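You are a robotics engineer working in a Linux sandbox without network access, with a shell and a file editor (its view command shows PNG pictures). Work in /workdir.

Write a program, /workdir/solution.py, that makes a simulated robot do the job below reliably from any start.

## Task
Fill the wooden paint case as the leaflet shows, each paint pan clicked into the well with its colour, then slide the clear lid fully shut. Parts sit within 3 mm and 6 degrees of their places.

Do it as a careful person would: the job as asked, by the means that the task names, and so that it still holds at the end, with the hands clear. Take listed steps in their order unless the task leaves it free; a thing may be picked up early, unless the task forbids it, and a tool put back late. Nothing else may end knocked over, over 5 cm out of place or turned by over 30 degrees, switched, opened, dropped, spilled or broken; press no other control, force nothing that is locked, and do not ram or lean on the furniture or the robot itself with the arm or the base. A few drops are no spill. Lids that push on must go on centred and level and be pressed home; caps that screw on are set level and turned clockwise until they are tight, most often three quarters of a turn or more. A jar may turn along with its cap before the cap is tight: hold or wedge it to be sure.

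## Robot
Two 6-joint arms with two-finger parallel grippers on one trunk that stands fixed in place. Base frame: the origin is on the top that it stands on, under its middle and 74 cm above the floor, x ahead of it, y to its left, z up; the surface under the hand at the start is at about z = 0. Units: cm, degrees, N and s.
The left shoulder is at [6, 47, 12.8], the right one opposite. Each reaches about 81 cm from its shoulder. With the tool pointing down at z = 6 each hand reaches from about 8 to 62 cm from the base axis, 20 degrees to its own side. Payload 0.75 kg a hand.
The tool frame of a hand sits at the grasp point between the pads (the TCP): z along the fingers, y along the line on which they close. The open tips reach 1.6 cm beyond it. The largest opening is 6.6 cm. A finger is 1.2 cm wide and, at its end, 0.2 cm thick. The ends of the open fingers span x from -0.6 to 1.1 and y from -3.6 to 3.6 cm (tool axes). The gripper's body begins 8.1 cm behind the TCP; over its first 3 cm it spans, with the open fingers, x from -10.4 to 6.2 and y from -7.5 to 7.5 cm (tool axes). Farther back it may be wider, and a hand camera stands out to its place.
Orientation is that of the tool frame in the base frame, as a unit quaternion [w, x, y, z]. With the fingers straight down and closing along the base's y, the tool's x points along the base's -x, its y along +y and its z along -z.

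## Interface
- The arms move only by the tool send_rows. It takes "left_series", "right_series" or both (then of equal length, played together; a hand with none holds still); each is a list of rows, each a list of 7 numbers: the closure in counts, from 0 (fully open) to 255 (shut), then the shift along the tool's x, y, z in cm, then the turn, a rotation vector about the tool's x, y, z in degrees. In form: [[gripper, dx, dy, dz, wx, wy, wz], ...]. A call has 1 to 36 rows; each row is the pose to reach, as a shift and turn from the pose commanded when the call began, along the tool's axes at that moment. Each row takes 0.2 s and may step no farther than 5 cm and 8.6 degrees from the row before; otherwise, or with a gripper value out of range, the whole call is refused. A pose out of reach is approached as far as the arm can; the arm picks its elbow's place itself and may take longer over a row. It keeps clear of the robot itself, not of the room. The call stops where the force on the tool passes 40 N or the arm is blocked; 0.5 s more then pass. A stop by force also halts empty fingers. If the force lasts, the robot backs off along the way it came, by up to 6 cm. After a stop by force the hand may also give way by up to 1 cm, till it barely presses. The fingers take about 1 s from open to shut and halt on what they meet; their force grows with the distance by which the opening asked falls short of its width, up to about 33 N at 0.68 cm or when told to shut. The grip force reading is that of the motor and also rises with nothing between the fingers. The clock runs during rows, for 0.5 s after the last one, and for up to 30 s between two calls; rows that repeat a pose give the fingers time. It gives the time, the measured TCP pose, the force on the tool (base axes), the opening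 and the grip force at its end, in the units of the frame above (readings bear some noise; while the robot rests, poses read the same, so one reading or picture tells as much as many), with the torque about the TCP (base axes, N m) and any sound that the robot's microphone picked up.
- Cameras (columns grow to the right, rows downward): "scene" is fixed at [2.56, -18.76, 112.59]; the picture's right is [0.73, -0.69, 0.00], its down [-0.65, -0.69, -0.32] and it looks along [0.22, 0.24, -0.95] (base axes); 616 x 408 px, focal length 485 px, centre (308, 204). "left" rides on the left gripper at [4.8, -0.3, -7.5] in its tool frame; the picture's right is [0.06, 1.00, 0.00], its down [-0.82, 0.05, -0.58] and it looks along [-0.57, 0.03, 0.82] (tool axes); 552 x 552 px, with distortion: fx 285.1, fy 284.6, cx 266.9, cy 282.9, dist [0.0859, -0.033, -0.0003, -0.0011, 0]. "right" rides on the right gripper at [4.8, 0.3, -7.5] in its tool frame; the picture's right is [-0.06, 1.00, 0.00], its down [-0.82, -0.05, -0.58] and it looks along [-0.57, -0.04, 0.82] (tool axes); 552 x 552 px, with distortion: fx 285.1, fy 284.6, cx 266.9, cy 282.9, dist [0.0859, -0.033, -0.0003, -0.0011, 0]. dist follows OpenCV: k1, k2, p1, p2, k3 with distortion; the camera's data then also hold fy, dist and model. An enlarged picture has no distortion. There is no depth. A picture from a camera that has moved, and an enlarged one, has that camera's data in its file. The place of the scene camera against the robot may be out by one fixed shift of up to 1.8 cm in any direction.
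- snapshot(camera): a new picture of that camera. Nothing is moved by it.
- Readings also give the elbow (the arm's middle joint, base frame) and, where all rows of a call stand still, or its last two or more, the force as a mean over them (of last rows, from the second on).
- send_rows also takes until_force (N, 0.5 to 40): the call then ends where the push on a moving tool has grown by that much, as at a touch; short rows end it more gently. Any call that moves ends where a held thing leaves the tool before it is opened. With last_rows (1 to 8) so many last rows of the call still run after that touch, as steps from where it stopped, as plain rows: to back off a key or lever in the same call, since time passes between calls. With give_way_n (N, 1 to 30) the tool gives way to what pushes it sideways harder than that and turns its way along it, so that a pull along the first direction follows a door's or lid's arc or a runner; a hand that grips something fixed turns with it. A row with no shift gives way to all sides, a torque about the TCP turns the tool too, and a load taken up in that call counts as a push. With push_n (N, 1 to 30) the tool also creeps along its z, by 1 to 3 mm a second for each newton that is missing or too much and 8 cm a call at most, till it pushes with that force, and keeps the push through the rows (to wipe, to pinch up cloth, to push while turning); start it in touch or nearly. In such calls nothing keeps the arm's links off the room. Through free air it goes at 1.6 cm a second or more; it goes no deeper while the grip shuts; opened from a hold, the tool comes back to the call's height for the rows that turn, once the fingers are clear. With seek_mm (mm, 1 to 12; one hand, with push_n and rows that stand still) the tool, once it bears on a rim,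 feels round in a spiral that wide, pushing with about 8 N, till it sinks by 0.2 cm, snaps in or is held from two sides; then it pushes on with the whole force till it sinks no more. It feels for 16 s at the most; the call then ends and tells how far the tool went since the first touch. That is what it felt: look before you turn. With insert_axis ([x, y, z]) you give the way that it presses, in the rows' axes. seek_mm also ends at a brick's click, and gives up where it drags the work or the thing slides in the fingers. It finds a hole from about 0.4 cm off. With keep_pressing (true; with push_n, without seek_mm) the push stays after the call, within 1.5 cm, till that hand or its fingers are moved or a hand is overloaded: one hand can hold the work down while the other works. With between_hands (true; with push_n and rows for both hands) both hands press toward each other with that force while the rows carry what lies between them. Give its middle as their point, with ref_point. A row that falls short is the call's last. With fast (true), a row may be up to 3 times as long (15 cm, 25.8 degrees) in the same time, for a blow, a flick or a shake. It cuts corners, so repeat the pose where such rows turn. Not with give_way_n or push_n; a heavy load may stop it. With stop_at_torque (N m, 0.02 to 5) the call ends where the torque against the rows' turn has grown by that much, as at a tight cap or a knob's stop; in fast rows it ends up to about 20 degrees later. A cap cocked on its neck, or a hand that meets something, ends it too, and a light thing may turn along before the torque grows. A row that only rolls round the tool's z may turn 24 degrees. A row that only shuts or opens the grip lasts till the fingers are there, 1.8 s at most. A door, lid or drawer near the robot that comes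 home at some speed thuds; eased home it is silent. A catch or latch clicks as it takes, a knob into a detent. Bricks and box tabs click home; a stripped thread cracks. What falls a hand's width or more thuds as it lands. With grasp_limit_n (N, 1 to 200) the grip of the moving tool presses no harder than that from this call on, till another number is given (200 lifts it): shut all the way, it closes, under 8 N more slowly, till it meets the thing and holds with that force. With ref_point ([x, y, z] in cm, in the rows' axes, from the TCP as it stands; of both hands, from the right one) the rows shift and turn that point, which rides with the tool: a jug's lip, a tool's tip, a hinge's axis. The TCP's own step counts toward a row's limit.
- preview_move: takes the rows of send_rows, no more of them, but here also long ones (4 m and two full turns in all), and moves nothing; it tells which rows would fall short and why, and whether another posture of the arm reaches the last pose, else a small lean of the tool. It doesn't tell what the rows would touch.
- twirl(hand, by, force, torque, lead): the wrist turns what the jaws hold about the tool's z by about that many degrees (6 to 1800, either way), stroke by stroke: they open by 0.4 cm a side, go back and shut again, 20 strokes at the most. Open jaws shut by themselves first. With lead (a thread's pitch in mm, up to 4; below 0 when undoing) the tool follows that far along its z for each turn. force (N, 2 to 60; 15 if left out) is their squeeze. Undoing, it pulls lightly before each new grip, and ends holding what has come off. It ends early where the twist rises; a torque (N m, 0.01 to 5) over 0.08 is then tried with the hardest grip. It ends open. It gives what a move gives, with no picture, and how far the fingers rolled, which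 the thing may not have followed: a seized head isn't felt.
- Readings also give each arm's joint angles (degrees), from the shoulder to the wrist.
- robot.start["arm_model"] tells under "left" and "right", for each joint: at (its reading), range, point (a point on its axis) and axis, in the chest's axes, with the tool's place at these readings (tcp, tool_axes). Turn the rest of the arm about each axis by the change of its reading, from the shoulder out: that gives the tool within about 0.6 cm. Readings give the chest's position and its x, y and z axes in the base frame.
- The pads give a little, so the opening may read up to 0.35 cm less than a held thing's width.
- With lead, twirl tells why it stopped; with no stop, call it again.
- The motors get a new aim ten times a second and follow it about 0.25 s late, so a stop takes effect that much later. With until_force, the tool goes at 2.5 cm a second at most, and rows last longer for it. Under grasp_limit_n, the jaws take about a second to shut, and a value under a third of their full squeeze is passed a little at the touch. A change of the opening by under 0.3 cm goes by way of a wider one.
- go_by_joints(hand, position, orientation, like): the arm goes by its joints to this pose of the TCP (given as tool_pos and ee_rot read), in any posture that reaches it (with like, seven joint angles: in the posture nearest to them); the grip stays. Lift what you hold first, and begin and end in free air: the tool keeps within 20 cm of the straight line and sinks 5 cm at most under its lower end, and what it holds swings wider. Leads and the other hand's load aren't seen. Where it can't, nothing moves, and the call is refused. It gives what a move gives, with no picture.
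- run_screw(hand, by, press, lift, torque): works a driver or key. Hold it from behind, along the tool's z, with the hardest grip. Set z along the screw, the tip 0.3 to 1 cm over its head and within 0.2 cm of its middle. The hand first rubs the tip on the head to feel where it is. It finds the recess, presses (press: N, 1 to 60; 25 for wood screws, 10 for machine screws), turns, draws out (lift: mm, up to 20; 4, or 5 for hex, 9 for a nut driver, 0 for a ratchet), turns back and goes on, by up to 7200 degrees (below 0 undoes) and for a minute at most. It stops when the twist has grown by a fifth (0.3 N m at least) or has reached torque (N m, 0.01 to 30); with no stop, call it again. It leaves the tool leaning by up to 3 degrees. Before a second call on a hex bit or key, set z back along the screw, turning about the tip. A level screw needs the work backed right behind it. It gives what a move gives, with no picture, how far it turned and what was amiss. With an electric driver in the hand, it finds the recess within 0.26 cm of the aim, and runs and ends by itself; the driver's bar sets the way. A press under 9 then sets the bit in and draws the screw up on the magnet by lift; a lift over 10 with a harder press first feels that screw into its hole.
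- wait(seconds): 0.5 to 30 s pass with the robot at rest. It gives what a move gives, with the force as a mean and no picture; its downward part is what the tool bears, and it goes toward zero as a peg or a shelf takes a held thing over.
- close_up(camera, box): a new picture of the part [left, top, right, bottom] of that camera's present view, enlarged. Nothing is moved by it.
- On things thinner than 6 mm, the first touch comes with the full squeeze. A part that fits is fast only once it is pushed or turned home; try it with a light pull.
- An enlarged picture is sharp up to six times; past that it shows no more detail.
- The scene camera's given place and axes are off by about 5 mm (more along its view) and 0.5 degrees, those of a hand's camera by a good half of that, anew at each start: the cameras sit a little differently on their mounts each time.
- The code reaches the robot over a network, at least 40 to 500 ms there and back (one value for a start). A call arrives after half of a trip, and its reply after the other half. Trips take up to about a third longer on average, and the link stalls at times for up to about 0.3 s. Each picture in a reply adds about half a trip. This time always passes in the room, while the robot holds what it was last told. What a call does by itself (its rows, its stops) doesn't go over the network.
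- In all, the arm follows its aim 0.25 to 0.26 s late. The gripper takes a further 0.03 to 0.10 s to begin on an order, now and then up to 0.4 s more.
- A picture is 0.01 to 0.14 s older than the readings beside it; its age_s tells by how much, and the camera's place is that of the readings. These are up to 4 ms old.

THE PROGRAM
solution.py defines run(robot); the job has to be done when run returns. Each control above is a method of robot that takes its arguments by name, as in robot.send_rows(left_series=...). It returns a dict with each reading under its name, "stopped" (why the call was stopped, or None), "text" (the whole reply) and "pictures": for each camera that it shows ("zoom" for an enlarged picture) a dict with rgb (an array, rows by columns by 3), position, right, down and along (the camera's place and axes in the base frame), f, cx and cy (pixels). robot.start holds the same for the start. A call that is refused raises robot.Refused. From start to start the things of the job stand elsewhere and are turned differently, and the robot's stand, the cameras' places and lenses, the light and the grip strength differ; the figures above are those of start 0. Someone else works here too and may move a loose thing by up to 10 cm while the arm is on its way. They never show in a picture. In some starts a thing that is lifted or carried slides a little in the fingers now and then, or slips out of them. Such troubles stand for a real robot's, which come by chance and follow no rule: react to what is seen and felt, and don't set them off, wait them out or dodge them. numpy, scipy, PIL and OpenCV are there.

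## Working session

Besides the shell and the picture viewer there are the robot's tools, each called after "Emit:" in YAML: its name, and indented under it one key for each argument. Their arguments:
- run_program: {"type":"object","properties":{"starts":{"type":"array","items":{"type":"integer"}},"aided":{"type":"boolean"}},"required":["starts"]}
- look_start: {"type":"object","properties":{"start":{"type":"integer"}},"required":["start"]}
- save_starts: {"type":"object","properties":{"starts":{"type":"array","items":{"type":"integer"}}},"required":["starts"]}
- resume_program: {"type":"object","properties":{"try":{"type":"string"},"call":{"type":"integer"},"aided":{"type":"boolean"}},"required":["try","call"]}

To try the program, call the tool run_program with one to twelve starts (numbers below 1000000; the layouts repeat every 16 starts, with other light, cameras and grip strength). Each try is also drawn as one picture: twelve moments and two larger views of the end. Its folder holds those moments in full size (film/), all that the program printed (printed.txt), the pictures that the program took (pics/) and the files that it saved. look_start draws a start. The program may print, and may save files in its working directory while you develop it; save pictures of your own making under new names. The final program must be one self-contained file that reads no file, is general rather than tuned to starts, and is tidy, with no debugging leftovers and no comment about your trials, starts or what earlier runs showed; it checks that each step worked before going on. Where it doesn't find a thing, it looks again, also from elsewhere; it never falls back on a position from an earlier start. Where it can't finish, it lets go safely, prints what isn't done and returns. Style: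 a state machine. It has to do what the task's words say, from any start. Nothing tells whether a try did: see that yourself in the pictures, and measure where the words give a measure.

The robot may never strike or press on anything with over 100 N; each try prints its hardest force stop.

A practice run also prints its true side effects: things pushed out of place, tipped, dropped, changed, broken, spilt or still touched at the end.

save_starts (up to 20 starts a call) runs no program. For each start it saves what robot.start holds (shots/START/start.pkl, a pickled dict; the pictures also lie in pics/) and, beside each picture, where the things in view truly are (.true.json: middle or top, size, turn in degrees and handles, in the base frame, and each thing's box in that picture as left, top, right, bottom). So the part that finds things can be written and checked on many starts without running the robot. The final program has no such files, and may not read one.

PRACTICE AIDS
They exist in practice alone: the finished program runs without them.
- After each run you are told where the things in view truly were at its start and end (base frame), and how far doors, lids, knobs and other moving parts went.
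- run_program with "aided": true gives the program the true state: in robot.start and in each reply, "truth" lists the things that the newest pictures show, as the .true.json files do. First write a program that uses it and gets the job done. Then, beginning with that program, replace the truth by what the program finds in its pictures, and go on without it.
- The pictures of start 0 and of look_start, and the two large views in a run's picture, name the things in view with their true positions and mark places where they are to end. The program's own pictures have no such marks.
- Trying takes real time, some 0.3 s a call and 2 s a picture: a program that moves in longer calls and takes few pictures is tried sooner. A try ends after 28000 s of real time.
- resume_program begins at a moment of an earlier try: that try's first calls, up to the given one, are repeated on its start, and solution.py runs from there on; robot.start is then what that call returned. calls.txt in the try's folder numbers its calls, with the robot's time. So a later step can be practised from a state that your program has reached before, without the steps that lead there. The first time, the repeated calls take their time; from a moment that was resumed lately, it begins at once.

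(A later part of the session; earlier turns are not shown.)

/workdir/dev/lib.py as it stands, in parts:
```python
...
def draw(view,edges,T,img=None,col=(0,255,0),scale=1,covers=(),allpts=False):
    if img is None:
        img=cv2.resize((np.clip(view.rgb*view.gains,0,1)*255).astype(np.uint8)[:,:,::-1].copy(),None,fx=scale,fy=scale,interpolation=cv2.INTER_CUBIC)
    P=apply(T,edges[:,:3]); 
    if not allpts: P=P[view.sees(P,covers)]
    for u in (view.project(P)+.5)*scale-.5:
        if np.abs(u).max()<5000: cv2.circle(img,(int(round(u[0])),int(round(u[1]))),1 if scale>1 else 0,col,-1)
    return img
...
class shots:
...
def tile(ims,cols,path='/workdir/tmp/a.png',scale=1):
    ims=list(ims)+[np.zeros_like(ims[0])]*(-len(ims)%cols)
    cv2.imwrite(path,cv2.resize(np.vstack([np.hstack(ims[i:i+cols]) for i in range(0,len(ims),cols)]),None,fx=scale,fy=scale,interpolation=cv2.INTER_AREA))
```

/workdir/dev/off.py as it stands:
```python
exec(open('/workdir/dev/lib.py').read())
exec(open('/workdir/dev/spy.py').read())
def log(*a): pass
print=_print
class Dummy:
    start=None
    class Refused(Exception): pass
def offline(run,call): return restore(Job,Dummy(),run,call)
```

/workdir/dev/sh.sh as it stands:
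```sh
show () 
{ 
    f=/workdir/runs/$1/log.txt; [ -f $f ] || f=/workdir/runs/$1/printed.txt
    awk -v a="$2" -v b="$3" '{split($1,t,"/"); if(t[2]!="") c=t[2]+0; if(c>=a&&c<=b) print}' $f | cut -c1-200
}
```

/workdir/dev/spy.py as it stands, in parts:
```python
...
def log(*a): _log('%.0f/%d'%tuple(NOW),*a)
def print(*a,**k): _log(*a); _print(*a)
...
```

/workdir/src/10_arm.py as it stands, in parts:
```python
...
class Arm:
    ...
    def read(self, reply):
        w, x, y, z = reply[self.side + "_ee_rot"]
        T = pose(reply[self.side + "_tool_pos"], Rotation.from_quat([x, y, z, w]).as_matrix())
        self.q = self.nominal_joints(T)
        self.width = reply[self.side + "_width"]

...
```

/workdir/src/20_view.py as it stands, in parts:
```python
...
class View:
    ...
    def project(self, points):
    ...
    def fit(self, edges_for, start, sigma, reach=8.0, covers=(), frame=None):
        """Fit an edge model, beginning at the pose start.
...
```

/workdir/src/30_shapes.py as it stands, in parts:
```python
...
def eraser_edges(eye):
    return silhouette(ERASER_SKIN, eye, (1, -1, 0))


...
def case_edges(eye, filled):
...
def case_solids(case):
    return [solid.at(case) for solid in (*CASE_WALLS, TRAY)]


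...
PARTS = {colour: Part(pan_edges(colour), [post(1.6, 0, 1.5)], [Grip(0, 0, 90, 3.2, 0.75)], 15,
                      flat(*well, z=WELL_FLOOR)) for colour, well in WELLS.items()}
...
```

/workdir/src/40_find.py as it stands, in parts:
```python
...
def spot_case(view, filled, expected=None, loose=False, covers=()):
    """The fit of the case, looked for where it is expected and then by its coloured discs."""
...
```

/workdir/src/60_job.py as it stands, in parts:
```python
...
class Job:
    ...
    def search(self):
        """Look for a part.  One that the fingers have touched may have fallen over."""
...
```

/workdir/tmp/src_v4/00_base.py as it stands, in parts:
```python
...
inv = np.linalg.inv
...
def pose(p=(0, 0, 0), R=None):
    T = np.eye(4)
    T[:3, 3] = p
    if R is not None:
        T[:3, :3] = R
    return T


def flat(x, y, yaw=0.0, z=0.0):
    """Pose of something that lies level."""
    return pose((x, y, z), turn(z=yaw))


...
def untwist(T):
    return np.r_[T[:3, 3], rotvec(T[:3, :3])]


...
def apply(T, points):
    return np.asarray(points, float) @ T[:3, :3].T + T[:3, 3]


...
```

```bash
cd /workdir; source dev/sh.sh; show 022_start33 559 700 | grep -v '   lower\|   line' | head -80; cat > tmp/v6.py <<'EOF'
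exec(open('/workdir/dev/off.py').read())
S=shots('022_start33'); tile([S[k].rgb[:,:,::-1] for k in (504,507,510,537,540,543)],3,scale=.85)
EOF
python3 tmp/v6.py
```

```text
832/559    truth lid [32.7  -1.52  1.1 ] yaw 162.0 tilt 0 [0.0, 2.1] case [26.6, 7.7, 2.2] -72.0 0
832/559 STATE choose lid
832/559 STATE approach lid
832/559 plan lid right 1.61 [ 35.53 -14.     2.22] pitch -12 width 1.6 3.6 spot False
834/560 STATE grasp lid
834/561 part [ 0.03  0.03 -0.03 -0.05 -0.2  -0.16] 0.86 169
841/567 grasped [-0.03  0.11 -0.1  -0.12  0.3  -0.01] 1.57
842/568 STATE carry_lid lid
842/569 held [-0.02 -0.02  0.12  2.34 -0.6   0.46] 0.83 64 1
851/572 held [-0.01 -0.01  0.02  0.3  -0.19  0.08] 0.91 70 1
855/573 STATE lay_lid lid
855/574 watch case None lid [ 0.15 -0.33  0.43 -1.26  2.27 -0.03] 0.87 322
Trouble: the case and the lid are not seen where they should be.
855/574 STATE recover lid
862/578 STATE regain_case lid
866/580 case None
872/582 case None
884/585 case (array([-3.81,  0.35,  0.  , -0.01, -0.01, -2.66]), np.float64(0.97), 234)
884/585 STATE carry_lid lid
884/586 held [ 0.02  0.   -0.04  0.33  0.43  0.07] 0.78 59 1
894/589 held [-0.02 -0.    0.05 -0.11 -0.41 -0.  ] 0.91 70 1
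898/590 STATE lay_lid lid
898/591 watch case (array([ 0.01, -0.02, -0.04,  0.21, -0.14,  0.08]), np.float64(0.95), 475) lid [ 0.11  0.15 -0.15 -0.26  2.86  0.25] 1.0 147
898/591    nose [12.58  0.14  5.77] knob [33.55  0.17  4.74] [0.23 2.82 0.08]
898/592    truth lid [22.99 -0.36  7.  ] yaw 0.0 tilt 3 [5.4, 8.6] case [26.6, 7.7, 2.2] -72.0 0
900/594 watch case (array([-0.05, -0.01, -0.05,  0.18, -0.1 , -0.  ]), np.float64(0.96), 479) lid [-0.08  0.07 -0.36  0.07 -0.41 -0.12] 0.93 167
900/594    nose [10.98  0.14  3.81] knob [31.97  0.07  4.25] [ 0.08 -1.2  -0.17]
900/595    truth lid [21.34 -0.56  6.1 ] yaw 0.0 tilt 1 [4.8, 7.5] case [26.6, 7.7, 2.2] -72.0 0
901/597 watch case (array([-0.04, -0.01, -0.05,  0.19, -0.07, -0.01]), np.float64(0.96), 478) lid [-0.04  0.28 -0.56 -0.06 -0.05 -0.16] 0.92 172
901/597    nose [11.06  0.39  2.61] knob [32.05  0.26  3.1 ] [-0.18 -1.32 -0.36]
901/598    truth lid [21.44 -0.59  5.5 ] yaw -1.0 tilt 1 [4.1, 6.9] case [26.6, 7.7, 2.2] -72.0 0
903/600 watch case (array([-0.03, -0.01, -0.05,  0.16, -0.01,  0.04]), np.float64(0.95), 473) lid [-0.01 -0.07 -0.03  0.43 -0.01  0.08] 0.93 171
903/600    nose [10.91  0.18  2.99] knob [31.9   0.1   3.67] [ 0.65 -1.86 -0.22]
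903/601    truth lid [21.28 -0.75  6.  ] yaw 0.0 tilt 2 [4.5, 7.4] case [26.6, 7.7, 2.2] -72.0 0
903/601 STATE enter_lid lid
905/603 watch case (array([-0.04, -0.  , -0.05,  0.17, -0.01, -0.04]), np.float64(0.9), 451) lid [-0.3  -0.04 -0.05  0.62 -0.19 -0.1 ] 0.85 187
905/603    nose [7.79 0.1  2.97] knob [28.78 -0.02  3.4 ] [ 0.6  -1.16 -0.34]
905/604    truth lid [18.4  -0.87  5.8 ] yaw -1.0 tilt 1 [4.5, 7.1] case [26.6, 7.7, 2.2] -72.0 0
908/606 watch case (array([-0.03, -0.01, -0.04,  0.16,  0.01, -0.01]), np.float64(0.88), 437) lid [-0.39  0.01  0.02  0.56 -0.7  -0.44] 0.76 196
908/606    nose [3.15 0.2  3.1 ] knob [24.15 -0.    3.45] [ 0.64 -0.97 -0.56]
908/607    truth lid [14.23 -0.77  5.9 ] yaw 0.0 tilt 1 [4.6, 7.1] case [26.6, 7.7, 2.2] -72.0 0
908/607 STATE shut_lid lid
921/612    truth lid [14.77 -0.74  3.9 ] yaw 0.0 tilt 14 [0.0, 7.8] case [26.6, 7.7, 2.2] -72.0 0
925/615 STATE choose lid
925/615 STATE inspect lid
927/617 case (array([ 0.11, -0.04, -0.02,  0.04, -0.02,  0.  ]), np.float64(0.89), 533)
927/617 seated lid [-0.04 -0.31  0.02 -0.02  0.19 -0.  ] 0.31 141 rise 0.0
935/620 case (array([ 0.07,  0.06,  0.05, -0.14, -0.13, -0.02]), np.float64(0.83), 552)
935/620 seated lid [-0.66 -0.43  0.05  0.25  0.15 -0.04] 0.3 137 rise 0.0
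Trouble: the lid does not sit in its place.
935/620 STATE recover lid
937/622 STATE choose lid
937/622 STATE search lid
941/624 case (array([ 0.04,  0.02,  0.01, -0.  , -0.12,  0.02]), np.float64(0.91), 528)
948/626 case (array([ 0.02,  0.02,  0.03, -0.01, -0.11,  0.05]), np.float64(0.92), 410)
958/629 case (array([-0.02, -0.03,  0.  , -0.05, -0.16, -0.05]), np.float64(0.93), 490)
969/632 case (array([-0.04, -0.14, -0.06, -0.09, -0.14,  0.04]), np.float64(0.91), 539)
975/634 case (array([-0.06,  0.1 , -0.05,  0.04,  0.04,  0.02]), np.float64(0.85), 463)
985/637 case (array([ 0.06, -0.  , -0.07,  0.13,  0.01, -0.11]), np.float64(0.9), 472)
997/641 case (array([-0.07,  0.01, -0.03,  0.11, -0.09,  0.22]), np.float64(0.92), 539)
997/641    locate lid [0.7, 2.2, 3.4] [ 30.86  -6.6    2.92   6.3   12.25 -71.52] 0.97 282
997/641 found lid [ 30.84  -6.48   0.7    0.     0.   -72.06]
997/641    truth lid [14.77 -0.74  3.9 ] yaw 0.0 tilt 14 [0.0, 7.8] case [26.6, 7.7, 2.2] -72.0 0
997/641 STATE choose lid
997/641 STATE approach lid
997/641 plan lid right 1.29 [ 33.88 -16.     3.  ] pitch 12 width 1.6 3.6 spot False
1007/643 STATE grasp lid
1007/644 part [-0.05  0.16  1.44 -0.66 10.15  0.23] 0.93 121
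1013/648 grasped [-0.02 -0.06  0.09 -0.22  0.38 -0.44] 1.84
1014/649 STATE carry_lid lid
1014/650 held [-0.14 -0.    0.2   2.08  2.2  -0.01] 0.86 65 1
1017/652 held [-0.   -0.    0.01  0.11 -0.04  0.01] 0.76 58 1
1021/653 STATE lay_lid lid
1021/654 watch case (array([ 0.07,  0.01,  0.01,  0.07,  0.09, -0.13]), np.float64(0.89), 258) lid [ 0.27 -0.46  0.32 -1.03  2.02 -0.02] 0.88 299
1021/654    nose [12.58 -0.51  6.09] knob [33.57 -0.48  5.47] [-1.11  1.68  0.08]
1021/655    truth lid [22.92 -0.55  6.8 ] yaw 0.0 tilt 3 [5.1, 8.4] case [26.6, 7.7, 2.2] -72.0 0
1023/657 watch case (array([-0.07, -0.01, -0.02,  0.1 ,  0.14,  0.04]), np.float64(0.96), 255) lid [-0.2   0.04  0.2   0.22  0.33  0.1 ] 0.89 314
1023/657    nose [10.85 -0.07  4.43] knob [31.85 -0.05  4.7 ] [-0.15 -0.72  0.05]
1023/658    truth lid [21.28 -0.12  5.5 ] yaw 0.0 tilt 0 [4.4, 6.7] case [26.6, 7.7, 2.2] -72.0 0
1024/660 watch case (array([-0.05,  0.  , -0.06,  0.06,  0.17, -0.03]), np.float64(0.92), 244) lid [-0.04 -0.05 -0.07  0.23  0.58  0.11] 0.9 323
```

View /workdir/tmp/a.png

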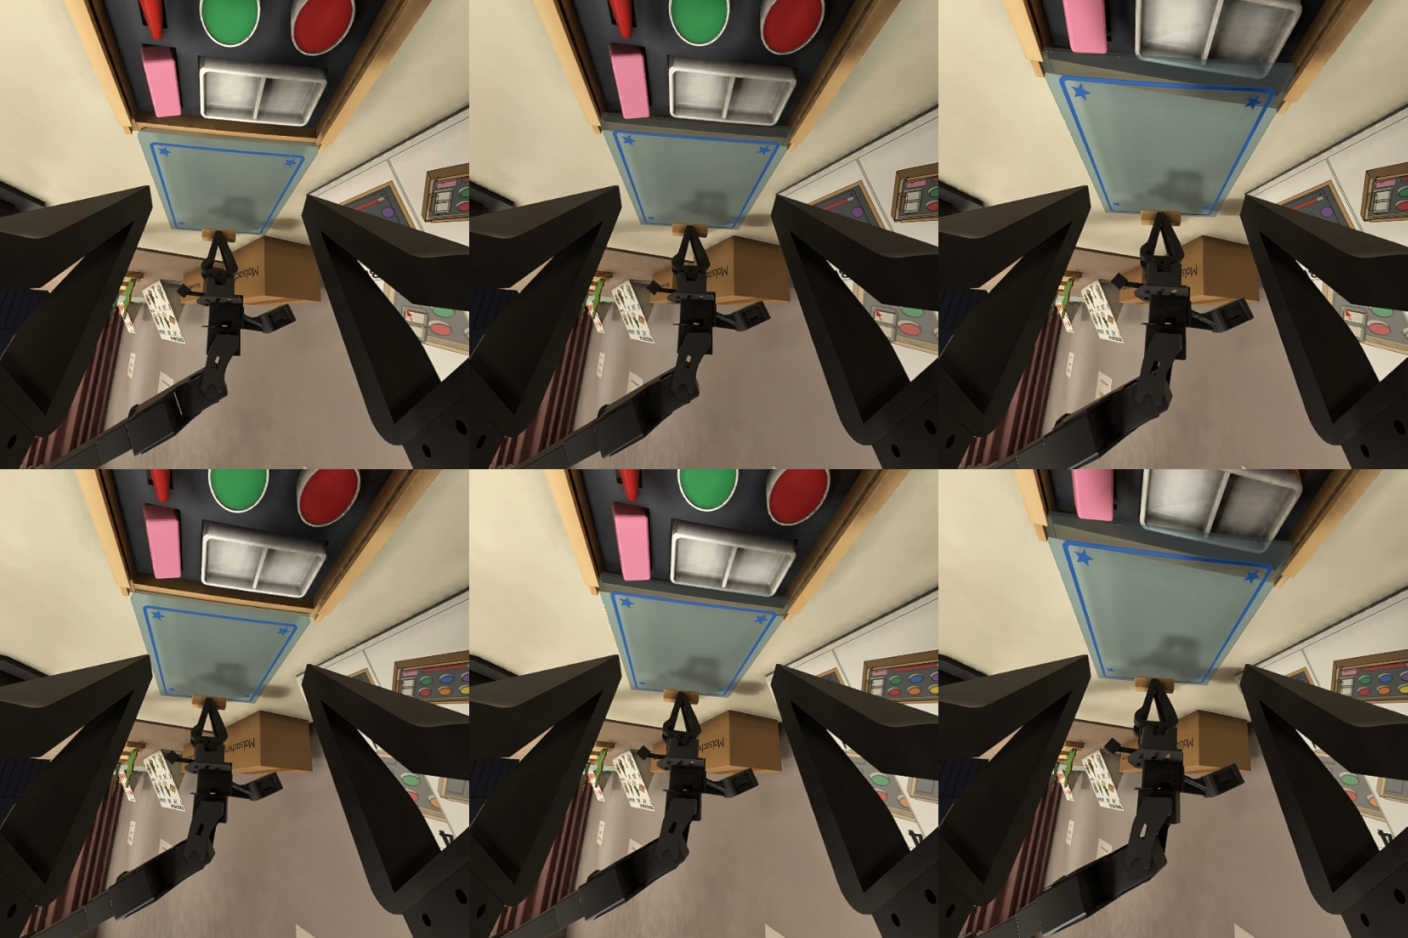

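```bash
cd /workdir; python3 - <<'EOF'
import glob,re
for d in sorted(glob.glob('runs/01[6-9]_*')+glob.glob('runs/02*')):
    f=glob.glob(d+'/log.txt') or glob.glob(d+'/printed.txt')
    L=open(f[0]).read().split('\n')
    for i,l in enumerate(L):
        if 'STATE enter_lid' in l:
            plan=[x for x in L[:i] if 'plan lid' in x][-1]
            pre=[x for x in L[:i] if 'nose' in x][-1]
            post=[]
            for x in L[i+1:i+8]:
                if 'STATE' in x: break
                if 'nose' in x: post.append(x.split('nose')[1])
                if 'watch case' in x: post.append(re.sub(r'\s+',' ',x.split('watch case')[1])[:22])
            tr=[x for x in L[:i] if 'truth lid' in x]
            print(d[5:],plan.split()[3],re.search(r'pitch \S+',plan)[0],tr and tr[-1].split('case')[1]); print('    ',re.sub(r'\s+',' ',pre.split('nose')[1]),'|',re.sub(r'\s+',' ',' '.join(post)).replace('knob','').replace('(array(',''))
EOF
```

```text
016_start0 left pitch 0  [38.2, 20.6, 2.2] 90.0 0
      [10.99 -0.02 3.32] knob [31.99 0.04 3.71] [-0.17 -1.06 0.15] |  [-0. , 0.02, - [ 7.92 -0.06 3.34]  [28.92 0.08 3.56] [-0.01 -0.59 0.38] [-0.07, 0.02, [ 3.46 -0.11 3.41]  [24.46 -0.05 3.3 ] [0.11 0.28 0.15]
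016_start1 right pitch 24  [34.8, 2.3, 2.2] -73.0 0
      [10.84 -0.2 3.5 ] knob [31.84 -0.14 3.6 ] [-0.98 -0.27 0.17] |  [-0.01, -0. , [9.58 0.07 3.25]  [30.58 0.25 3.52] [-0.19 -0.73 0.5 ]
016_start13 right pitch 0  [26.4, 7.5, 2.2] -67.0 0
      [10.91 0.11 3.36] knob [31.91 0.08 3.47] [ 0.06 -0.3 -0.1 ] |  [-0.01, 0. , - [8.1 0.07 3.29]  [29.1 0.04 3.55] [ 0.18 -0.7 -0.1 ] [-0.01, -0. , [3.54 0.07 3.34]  [24.54 0.06 3.24] [ 0.19 0.28 -0.04]
016_start14 right pitch 0  [36.5, -6.1, 2.2] -74.0 0
      [10.94 -0.03 3.3 ] knob [31.94 -0.07 3.67] [-0.33 -1.02 -0.12] |  [-0.05, -0.02, [8.02 0.12 3.31]  [29.02 0.08 3.47] [-0.23 -0.45 -0.09] [-0.06, -0.03, [3.46 0.12 3.3 ]  [24.46 0.08 3.31] [-0.07 -0.02 -0.12]
016_start7 right pitch 0  [23.7, 3.5, 2.2] -89.0 0
      [10.84 0.15 3.35] knob [31.83 0.03 3.74] [-0.17 -1.07 -0.33] |  [-0.02, -0.01, [8.06 0.01 3.35]  [29.06 0.03 3.39] [-0.34 -0.12 0.05] [-0.01, -0.01, [ 3.43 -0.03 3.4 ]  [24.43 0.01 3.3 ] [-0.23 0.28 0.1 ]
017_start2 left pitch 0  [34.2, 9.1, 2.2] 95.0 0
      [10.89 0.1 3.39] knob [31.89 0.04 3.75] [-0.05 -0.96 -0.18] |  [-0.04, 0.02, [ 7.96 -0.02 3.41]  [28.96 -0.03 3.41] [ 0.12 -0. -0.03] [-0.03, 0.01, [3.62 0.04 3.44]  [24.62 0.04 3.29] [ 0.06 0.4 -0.02]
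017_start5 right pitch 0  [34.0, 4.0, 2.2] -90.0 0
      [11.06 0.05 3.4 ] knob [32.06 -0.06 3.58] [-0.29 -0.48 -0.31] |  [-0.04, -0.02, [7.99 0.09 3.49]  [28.99 0.09 3.38] [0.06 0.31 0. ] [-0.04, -0.01, [3.53 0.04 3.48]  [24.53 0.02 3.39] [-0.22 0.27 -0.05]
018_start1 right pitch 0  [28.7, -0.7, 2.2] -64.0 0
      [10.95 -0.04 3.37] knob [31.94 -0.04 3.92] [-0.01 -1.49 0. ] |  [-0.01, -0.01, [8.09 0.07 3.43]  [29.09 0.1 3.35] [-0.12 0.23 0.07] [-0.04, -0.01, [ 3.52 -0.01 3.51]  [24.52 0.02 3.39] [-0.04 0.32 0.09]
018_start10 right pitch 0  [35.3, 0.5, 2.2] -92.0 0
      [10.91 -0.08 3.42] knob [31.91 -0.01 3.75] [-0.06 -0.9 0.18] |  [-0. , -0.01, [ 7.98 -0. 3.46]  [28.98 0.05 3.35] [-0.16 0.29 0.14] [-0.01, -0.01, [ 3.58 -0.02 3.44]  [24.58 0.05 3.45] [-0.19 -0.03 0.21]
018_start12 right pitch 12  [34.4, 3.3, 2.2] -81.0 0
      [10.83 -0.04 3.45] knob [31.83 -0.07 3.67] [-0.2 -0.61 -0.09] |  [-0.02, -0. , [7.98 0.09 3.45]  [28.98 0.06 3.4 ] [-0.14 0.14 -0.07] [-0.03, -0.02, [3.53 0.08 3.46]  [24.53 0.08 3.4 ] [-0.03 0.16 -0.01]
018_start13 right pitch 0  [25.5, 9.4, 2.2] -66.0 0
      [10.89 0.14 3.51] knob [31.89 0.03 3.62] [ 0.15 -0.29 -0.3 ] |  [-0.01, 0. , - [ 8.06 -0.02 3.43]  [29.06 -0.02 3.48] [ 0.23 -0.15 0. ] [-0.01, -0. , [3.59 0.07 3.48]  [24.59 0.03 3.38] [ 0.27 0.27 -0.1 ]
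018_start14 right pitch 0  [37.1, -5.7, 2.2] -82.0 0
      [11.05 0.09 3.41] knob [32.04 -0.03 3.74] [ 0.1 -0.91 -0.33] |  [-0.06, -0.02, [7.95 0.09 3.41]  [28.95 0.08 3.41] [ 0.04 0.01 -0.01] [-0.05, -0.02, [3.62 0.08 3.45]  [24.62 0.13 3.25] [0.14 0.54 0.16]
018_start15 right pitch 0  [33.7, 4.0, 2.2] -91.0 0
      [10.91 0.12 3.37] knob [31.9 0.17 3.74] [-0.11 -1.01 0.12] |  [-0. , -0.01, [ 8.03 -0.06 3.41]  [29.03 0.09 3.27] [0.22 0.41 0.42] [-0.01, 0.01, [3.46 0.07 3.53]  [24.46 0.1 3.35] [-0.3 0.49 0.07]
018_start3 right pitch -12  [31.4, 3.3, 2.2] -92.0 0
      [10.9 0.17 3.44] knob [31.9 0.15 3.8 ] [-0.02 -1. -0.06] |  [-0.03, -0.02, [8.01 0.07 3.44]  [29.01 0.04 3.47] [-0.21 -0.08 -0.08] [-0.04, -0.02, [3.54 0.05 3.46]  [24.54 0.14 3.39] [-0.31 0.2 0.24]
018_start8 right pitch 12  [33.8, 3.2, 2.2] -78.0 0
      [10.93 -0.07 3.43] knob [31.93 0.01 3.7 ] [ 0.04 -0.72 0.23] |  [-0.05, -0.01, [ 7.89 -0.01 3.44]  [28.89 -0. 3.41] [0.19 0.1 0.02] [-0.02, 0.01, [3.51 0.07 3.48]  [24.51 0. 3.41] [-0.13 0.19 -0.18]
018_start9 right pitch 0  [36.9, 3.0, 2.2] -100.0 0
      [10.88 0.02 3.44] knob [31.88 0.06 3.79] [-0.14 -0.96 0.12] |  [-0.04, -0.05, [7.92 0.05 3.48]  [28.92 0.06 3.31] [0.08 0.47 0.05] [-0.03, -0.03, [3.43 0.03 3.49]  [24.42 0.11 3.32] [0.09 0.45 0.22]
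020_start16 left pitch 12  [37.6, 20.8, 2.2] 89.0 0
      [10.91 0.09 3.51] knob [31.91 -0.03 3.81] [ 0.11 -0.84 -0.32] |  [-0.03, 0.03, [ 8.08 -0.1 3.45]  [29.08 -0.07 3.43] [-0. 0.05 0.07] [-0.04, 0.02, [ 3.58 -0.11 3.57]  [24.58 -0.08 3.28] [0.11 0.79 0.1 ]
020_start18 left pitch 12  [34.2, 9.1, 2.2] 95.0 0
      [10.9 0.01 3.43] knob [31.9 -0. 3.75] [ 0.02 -0.88 -0.02] |  [-0.05, 0.05, [ 8.04 -0.03 3.4 ]  [29.04 0.05 3.45] [ 0.07 -0.15 0.22] [-0.02, 0. , - [3.5 0.04 3.51]  [24.5 -0.03 3.3 ] [-0.01 0.59 -0.2 ]
020_start20 right pitch -12  [34.0, 4.0, 2.2] -90.0 0
      [10.86 0.01 3.44] knob [31.86 -0.02 3.7 ] [-0.27 -0.7 -0.08] |  [-0.04, -0.03, [8.04 0.1 3.43]  [29.04 -0.04 3.52] [-0.37 -0.25 -0.38] [-0.03, -0. , [3.53 0.1 3.5 ]  [24.53 0.05 3.41] [-0.47 0.24 -0.14]
020_start21 right pitch 0  [33.9, 4.7, 2.2] -98.0 0
      [10.89 0.13 3.43] knob [31.88 0.08 3.77] [-0.11 -0.92 -0.15] |  [-0.03, -0.03, [8. 0.07 3.42]  [29. 0.02 3.3 ] [-0.16 0.35 -0.13] [-0.05, -0.02, [3.47 0.04 3.46]  [24.47 0.07 3.36] [0.27 0.27 0.1 ]
020_start22 right pitch 0  [37.6, 5.3, 2.2] -99.0 0
      [10.96 -0.04 3.44] knob [31.96 -0.03 3.79] [-0.09 -0.95 0.02] |  [-0.05, -0.03, [7.88 0.07 3.4 ]  [28.88 0. 3.49] [ 0.03 -0.24 -0.17] [-0.06, 0. , - [3.51 0.07 3.46]  [24.51 -0.02 3.35] [-0.06 0.3 -0.24]
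020_start25 right pitch 0  [37.0, 3.0, 2.2] -100.0 0
      [10.93 0.03 3.42] knob [31.93 0.02 3.75] [-0.22 -0.91 -0.05] |  [ 0.03, 0.03, [7.94 0.05 3.43]  [28.94 0.09 3.49] [-0. -0.16 0.09] [-0.04, -0.02, [3.46 0.04 3.48]  [24.45 0.12 3.3 ] [-0.18 0.48 0.22]
020_start27 right pitch 0  [36.3, 5.0, 2.2] -89.0 0
      [10.96 0.06 3.47] knob [31.96 0.01 3.7 ] [-0.1 -0.64 -0.13] |  [-0.03, -0.03, [8. 0.09 3.42]  [29. 0.07 3.57] [-0.07 -0.39 -0.06] [-0.04, -0.03, [3.5 0.09 3.46]  [24.5 -0. 3.4] [-0.24 0.15 -0.25]
020_start30 right pitch 0  [37.2, -4.9, 2.2] -82.0 0
      [11.03 -0.08 3.45] knob [32.03 -0.14 3.47] [-0.17 -0.07 -0.16] |  [-0.02, -0.01, [8.03 0.08 3.45]  [29.03 0.03 3.33] [-0.14 0.33 -0.13] [-0.04, -0.02, [3.51 0.07 3.51]  [24.51 0.06 3.36] [-0.31 0.41 -0.01]
022_start32 left pitch 0  [37.6, 20.8, 2.2] 89.0 0
      [10.86 0.17 3.5 ] knob [31.86 0.06 3.7 ] [-0.22 -0.55 -0.3 ] |  [-0.06, 0.01, [ 8.24 -0. 3.57]  [29.23 0.12 4.05] [ 0. -1.32 0.34] [ 0.02, 0. , - [ 5.86 -0.08 3.61]  [26.85 -0.23 3.12] [-0. 1.34 -0.4 ]
022_start33 right pitch 0  [29.0, -0.3, 2.2] -66.0 0
      [10.91 0.24 3.43] knob [31.91 0.23 3.8 ] [ 0.26 -1.03 -0.04] |  [-0.04, 0.01, [9.31 0.02 3.53]  [30.31 0.44 3.44] [-0. 0.25 1.13] None lid [-0.01 -0.27
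022_start33 right pitch 0  [27.7, 3.8, 2.2] -70.0 0
      [10.98 -0.13 3.39] knob [31.97 -0.05 3.84] [ 0.01 -1.23 0.22] |  [-0.06, -0. , [9.36 0.04 3.45]  [30.36 0.27 3.36] [-0.21 0.23 0.61] None lid [-0.04 -0.21
022_start33 right pitch -12  [26.6, 7.7, 2.2] -72.0 0
      [10.91 0.18 2.99] knob [31.9 0.1 3.67] [ 0.65 -1.86 -0.22] |  [-0.04, -0. , [7.79 0.1 2.97]  [28.78 -0.02 3.4 ] [ 0.6 -1.16 -0.34] [-0.03, -0.01, [3.15 0.2 3.1 ]  [24.15 -0. 3.45] [ 0.64 -0.97 -0.56]
022_start33 right pitch 12  [26.6, 7.7, 2.2] -72.0 0
      [10.89 -0.08 3.36] knob [31.89 -0.1 3.7 ] [ 0.02 -0.91 -0.07] |  [-0.05, -0. , [7.93 0.06 3.41]  [28.93 0.01 3.42] [ 0.03 -0.01 -0.12] [-0.06, -0. , [3.46 0.06 3.46]  [24.46 0.07 3.37] [-0.06 0.26 0.02]
022_start35 right pitch -12  [31.4, 3.3, 2.2] -92.0 0
      [10.95 0.13 3.42] knob [31.94 0.01 3.74] [ 0.15 -0.87 -0.33] |  [-0.02, -0. , [7.97 0.08 3.4 ]  [28.97 0.13 3.52] [ 0.23 -0.33 0.14] [ 0. , -0. , 0 [3.42 0.05 3.43]  [24.42 0.08 3.38] [0.14 0.13 0.06]
022_start36 right pitch -12  [34.0, 4.0, 2.2] -90.0 0
      [10.96 0. 3.44] knob [31.95 0.04 3.79] [-0.18 -0.94 0.11] |  [-0.05, -0.02, [7.98 0.03 3.45]  [28.98 0.07 3.51] [ 0.08 -0.17 0.09] [-0.03, -0.02, [3.44 0.04 3.48]  [24.44 0.12 3.36] [0.29 0.33 0.23]
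022_start37 right pitch -12  [34.0, 4.0, 2.2] -90.0 0
      [10.96 0.11 3.43] knob [31.96 0.02 3.79] [-0.04 -0.97 -0.25] |  [-0.04, -0.04, [7.99 0.07 3.41]  [28.98 0.1 3.48] [ 0.05 -0.19 0.07] [-0.06, -0.02, [3.49 0.03 3.43]  [24.49 0.16 3.36] [0.14 0.21 0.36]
022_start38 right pitch -12  [31.9, 16.7, 2.2] -126.0 0
      [10.73 -0.07 3.48] knob [31.73 0.08 3.75] [-0.18 -0.74 0.38] |  [-0.01, -0.03, [ 7.9 -0.08 3.45]  [28.9 0.01 3.34] [0.19 0.3 0.23] [-0.01, -0.03, [ 3.5 -0.08 3.45]  [24.5 -0.08 3.27] [ 0.01 0.5 -0. ]
```

```bash
cd /workdir; grep "truth eraser\|truth palette\|seated eraser\|seated palette\|truth brush\|seated brush" runs/022_start33/log.txt runs/022_start32/log.txt | cut -c1-170; cat > tmp/v6.py <<'EOF'
exec(open('/workdir/dev/off.py').read())
S=shots('022_start33'); 
ims=[]
for k,(x,y) in ((507,(165,150)),(507,(365,170)),(510,(135,80)),(510,(405,110)),(540,(160,150)),(540,(365,170)),(543,(130,75)),(543,(400,110))):
    ims.append(cv2.resize(S[k].rgb[y-45:y+45,x-45:x+45,::-1],None,fx=4,fy=4,interpolation=cv2.INTER_CUBIC))
tile(ims,4)
job,state=offline('022_start33',504)
for k in (504,507,510,537,540,543):
    v=S[k]; c=None
    for dx in (0,-1,-2,-3,-4,-5,-6,-7,-8,-9):
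        for yaw in (0,-3,-6):
            f=v.fit(lambda e:case_edges(e,job.scene.filled),job.scene.case@flat(dx,0,yaw),[0.6, 0.6, 0.07, 0.25, 0.25, 3],14)
            if c is None or f.score*f.count>c.score*c.count: c=f
    l=None
    for dx in (22,21,20,19,18):
        f=v.fit(lid_edges,c.pose@flat(dx,0,0,3.4),[0.5, 0.5, 0.4, 1.5, 2.5, 1.5],14)
        if l is None or f.score*f.count>l.score*l.count: l=f
    A=inv(c.pose)@l.pose
    print(k,untwist(inv(job.scene.case)@c.pose),round(c.score,2),c.count,'lid',untwist(A),round(l.score,2),apply(A,[(-11,-8,0),(-11,8,0)]).ravel())
EOF
python3 tmp/v6.py
```

```text
runs/022_start33/log.txt:447/314    truth palette [-15.21 -22.73   0.8 ] yaw -21.0 tilt 0 [0.0, 1.5] case [36.3, -0.8, 2.2] -5.0 0
runs/022_start33/log.txt:486/339    truth palette [-0.05  0.17  2.5 ] yaw 0.0 tilt 0 [1.7, 3.2] case [36.3, -0.8, 2.2] -5.0 0
runs/022_start33/log.txt:486/339 seated palette [-0.03  0.07 -0.    0.01 -0.   -0.1 ] 0.91 182 rise -0.0
runs/022_start33/log.txt:530/374    truth eraser [-0.07 -0.06  2.5 ] yaw 0.0 tilt 0 [1.7, 3.2] case [35.7, -2.9, 2.2] 2.0 0
runs/022_start33/log.txt:530/374 seated eraser [-0.08 -0.03 -0.   -0.    0.01 -0.05] 1.0 59 rise 0.06
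runs/022_start33/log.txt:559/392    truth brush [-4.43  6.95  4.4 ] yaw -37.0 tilt 80 [2.9, 5.9] case [35.7, -2.9, 2.2] 2.0 0
runs/022_start33/log.txt:590/412    truth brush [-13.29   8.36   0.6 ] yaw -92.0 tilt 72 [-0.2, 1.4] case [35.7, -2.9, 2.2] 2.0 0
runs/022_start33/log.txt:624/436    truth brush [-0.08 -0.1   2.5 ] yaw 0.0 tilt 72 [1.8, 3.3] case [35.7, -2.9, 2.2] 2.0 0
runs/022_start33/log.txt:624/436 seated brush [-0.03 -0.07 -0.01 -0.    0.04 -0.19] 0.93 127 rise 0.0
runs/022_start33/log.txt:630/438 seated palette [-0.07  0.01 -0.01 -0.03  0.03 -0.02] 1.0 168 rise -0.13
runs/022_start33/log.txt:630/438 seated brush [ 0.02 -0.09 -0.    0.    0.01  0.08] 0.94 97 rise 0.0
runs/022_start33/log.txt:630/438 seated eraser [-0.09 -0.05 -0.    0.    0.    0.35] 1.0 39 rise -0.01
runs/022_start32/log.txt:495/372    truth palette [-22.36   1.54   0.8 ] yaw 1.0 tilt 0 [0.0, 1.5] case [37.6, 20.8, 2.2] 89.0 0
runs/022_start32/log.txt:528/399    truth palette [0.07 0.04 2.5 ] yaw 0.0 tilt 0 [1.7, 3.2] case [37.6, 20.8, 2.2] 89.0 0
runs/022_start32/log.txt:528/399 seated palette [ 0.08  0.07 -0.    0.02  0.01  0.06] 0.98 178 rise 0.01
runs/022_start32/log.txt:570/438    truth eraser [-0.01 -0.07  2.5 ] yaw 0.0 tilt 0 [1.7, 3.2] case [37.6, 20.8, 2.2] 89.0 0
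runs/022_start32/log.txt:570/438 seated eraser [ 0.07 -0.03 -0.    0.    0.    0.19] 1.0 57 rise -0.04
runs/022_start32/log.txt:596/461    truth brush [-0.02  0.05  2.5 ] yaw 0.0 tilt 0 [2.0, 3.1] case [37.6, 20.8, 2.2] 89.0 0
runs/022_start32/log.txt:596/461 seated brush [ 0.02  0.07 -0.01 -0.    0.03  0.07] 0.97 132 rise 0.0
runs/022_start32/log.txt:600/463 seated eraser [ 0.06 -0.02 -0.    0.    0.    0.14] 1.0 39 rise -0.03
runs/022_start32/log.txt:600/463 seated palette [ 0.05  0.11 -0.    0.01 -0.02  0.1 ] 0.99 167 rise -0.01
runs/022_start32/log.txt:600/463 seated brush [ 0.08  0.03 -0.   -0.   -0.    0.07] 0.96 79 rise 0.0Traceback (most recent call last):
  File "/workdir/tmp/v6.py", line 7, in <module>
    job,state=offline('022_start33',504)
              ~~~~~~~^^^^^^^^^^^^^^^^^^^
  File "<string>", line 8, in offline
  File "<string>", line 53, in restore
KeyError: 504
```

View /workdir/tmp/a.png

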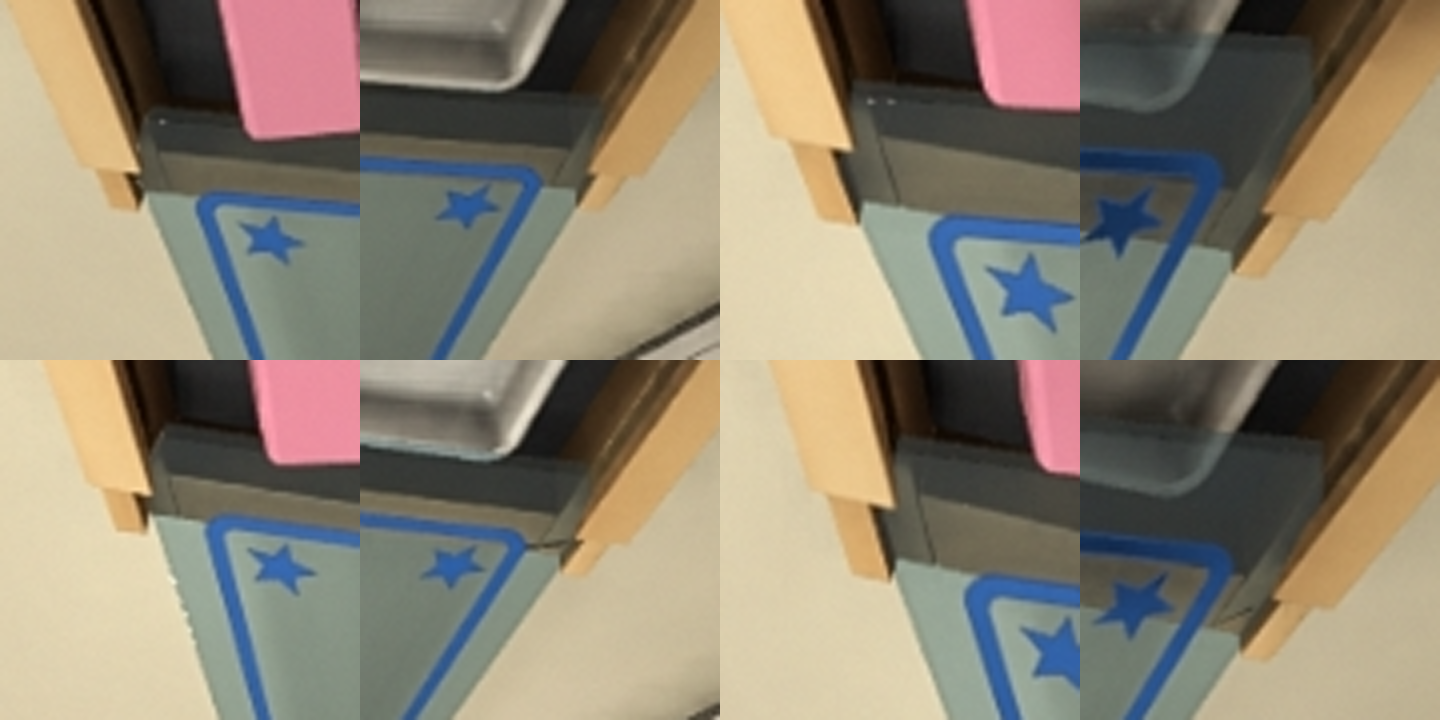

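```bash
cd /workdir; cat > tmp/v7.py <<'EOF'
exec(open('/workdir/dev/off.py').read())
S=shots('022_start33'); job,_=offline('022_start33',497); F=job.scene.filled; ims=[]
for k in (438,454,471,485,498,504,507,522,527,537,585,591,654):
    v=S[k]; f=spot_case(v,F,None) or spot_case(v,F,job.scene.case)
    if not f: print(k,None); continue
    seat=f.pose@PARTS['eraser'].seat; out=[]
    best=max((v.fit(eraser_edges,seat@flat(0,0,0,z),[0.4,0.3,0.5,8,8,3],8,case_solids(f.pose)) for z in (0,.3,.6)),key=lambda f:f.score*f.count)
    lv=v.fit(eraser_edges,seat,[0.1,0.1,0.01,.1,.1,1],8,case_solids(f.pose))
    print(k,untwist(inv(seat)@best.pose),round(best.score,2),best.count,untwist(inv(seat)@lv.pose)[:2],round(lv.score,2))
    im=draw(v,eraser_edges(apply(inv(seat),v.eye)),seat,scale=3); c=np.clip((v.project(seat[None,:3,3]+(0,0,1))[0]*3).astype(int),160,552*3-160)
    ims.append(im[c[1]-160:c[1]+160,c[0]-160:c[0]+160])
tile(ims,4)
EOF
python3 tmp/v7.py
```

```text
438 [-0.15 -0.04  0.08  0.95  2.24  0.6 ] 1.0 40 [-0.09 -0.04] 1.0
454 [ 0.11  0.04 -0.1  -0.53  0.68 -0.55] 1.0 38 [0.01 0.1 ] 0.95
471 [ 0.1  -0.18  0.1   1.38 -1.42  0.76] 0.79 33 [ 0.09 -0.17] 0.59
485 [ 0.06 -0.15  0.3  -9.81 -1.48  0.43] 1.0 36 [0.05 0.07] 0.9
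498 [  0.06  -0.25   0.21 -14.68   1.22  -0.03] 0.98 62 [ 0.03 -0.  ] 0.74
504 [  0.07  -0.25   0.21 -14.77   1.68  -0.05] 0.98 61 [0.04 0.  ] 0.74
507 [ -0.04  -0.27   0.48 -15.08  -5.14  -1.01] 1.0 61 [ 0.02 -0.08] 0.62
522 [-0.13 -0.1   0.02 -2.97  1.89 -0.74] 1.0 45 [-0.09 -0.05] 0.97
527 None
537 None
585 [-0.01  0.02 -0.12 -1.97 -0.56  0.28] 0.89 32 [0.01 0.1 ] 0.89
591 [ 0.02  0.07 -0.04 -0.32 -3.09  0.62] 1.0 39 [-0.01  0.09] 1.0
654 None
```

View /workdir/tmp/a.png

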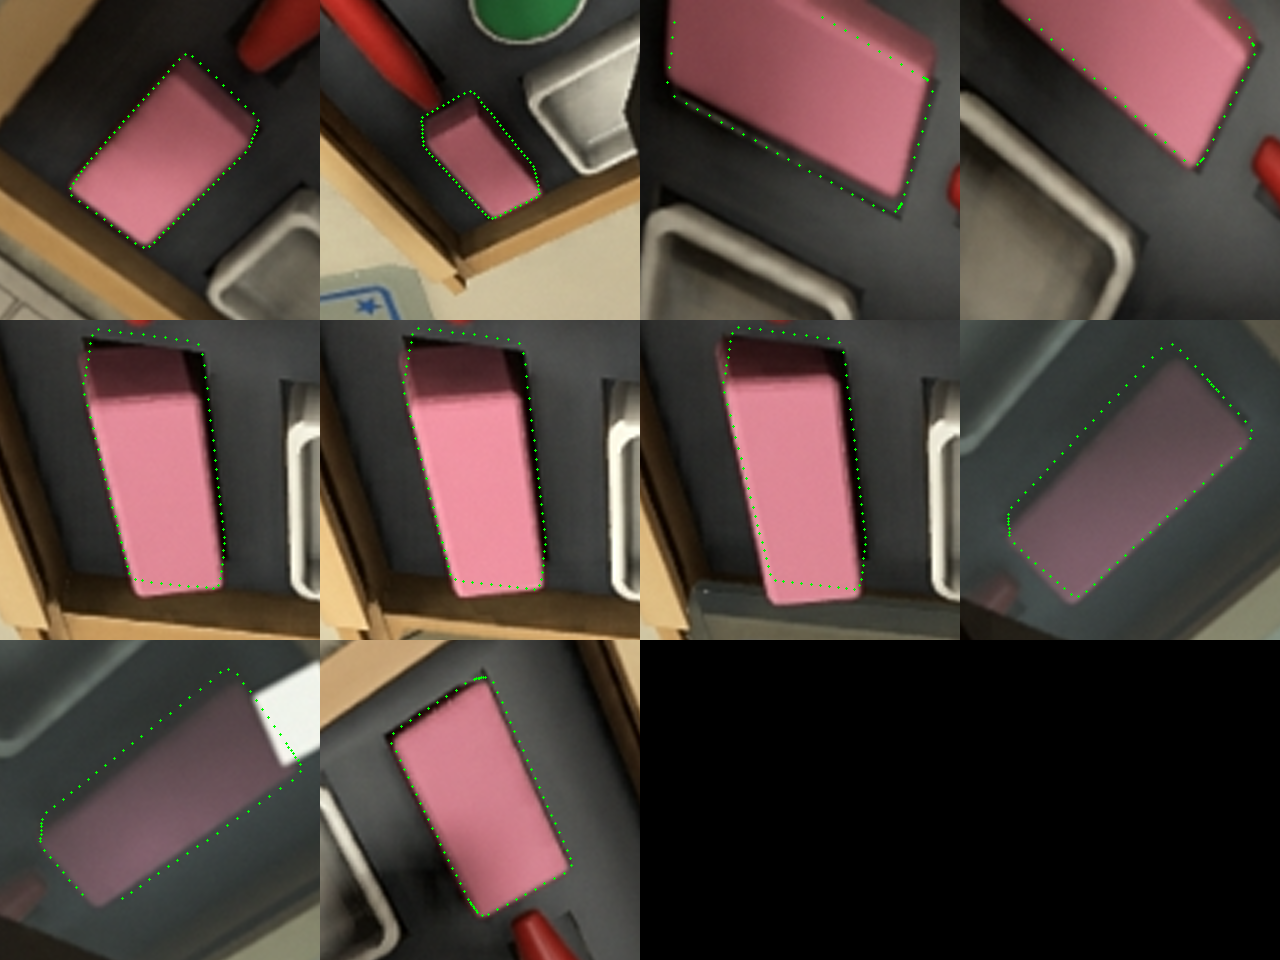

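```bash
cd /workdir; cat > tmp/v7.py <<'EOF'
exec(open('/workdir/dev/off.py').read())
S=shots('022_start33'); job,_=offline('022_start33',526); F=job.scene.filled
for k in (527,537,540):
    v=S[k]; f=spot_case(v,F,job.scene.case); seat=f.pose@PARTS['eraser'].seat
    best=max((v.fit(eraser_edges,seat@flat(0,0,0,z),[0.4,0.3,0.5,8,8,3],8,case_solids(f.pose)) for z in (0,.3,.6)),key=lambda f:f.score*f.count)
    print(k,untwist(inv(seat)@best.pose),round(best.score,2),best.count)
for k in (498,591,597,654): print(k,apply(inv(job.scene.case),S[k].eye))
tile([S[k].rgb[:,:,::-1] for k in (591,597,603)],3,scale=.85)
EOF
python3 tmp/v7.py; source dev/sh.sh; show 022_start33 463 471
```

```text
527 [ -0.16  -0.24   0.34 -14.1    2.65  -0.35] 0.99 66
537 [ -0.16  -0.24   0.34 -14.09   2.64  -0.33] 1.0 68
540 [ -0.23  -0.18   0.64 -13.4   -2.74  -0.46] 1.0 68
498 [-1.64 -1.41 18.94]
591 [ 6.66 -3.17 22.64]
597 [ 6.66 -3.17 22.64]
654 [-9.93 -1.96 18.94]
681/463 grasped [-0.02 -0.   -0.03 -0.46  0.27  0.25] 1.0
681/463 STATE drag_case lid
692/466    truth lid [ 27.6  -12.77   1.1 ] yaw -81.0 tilt 0 [0.0, 2.1] case [29.8, -0.7, 2.2] -56.0 0
695/468    >> ['stopped in row 5 (right hand): the held thing left the tool; the commanded pose is now the measured one']
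697/469 STATE regain_case lid
699/471 case (array([-1.76, -1.05, -0.05,  0.15, -0.09, 14.52]), np.float64(0.95), 541)
699/471 STATE choose lid
699/471 STATE approach lid
699/471 plan case right 0.19 [23.02 -5.28  4.3 ] pitch 0 width 1.0 2.4 spot [ 29.75  -0.77   0.     0.     0.   -71.22]
```

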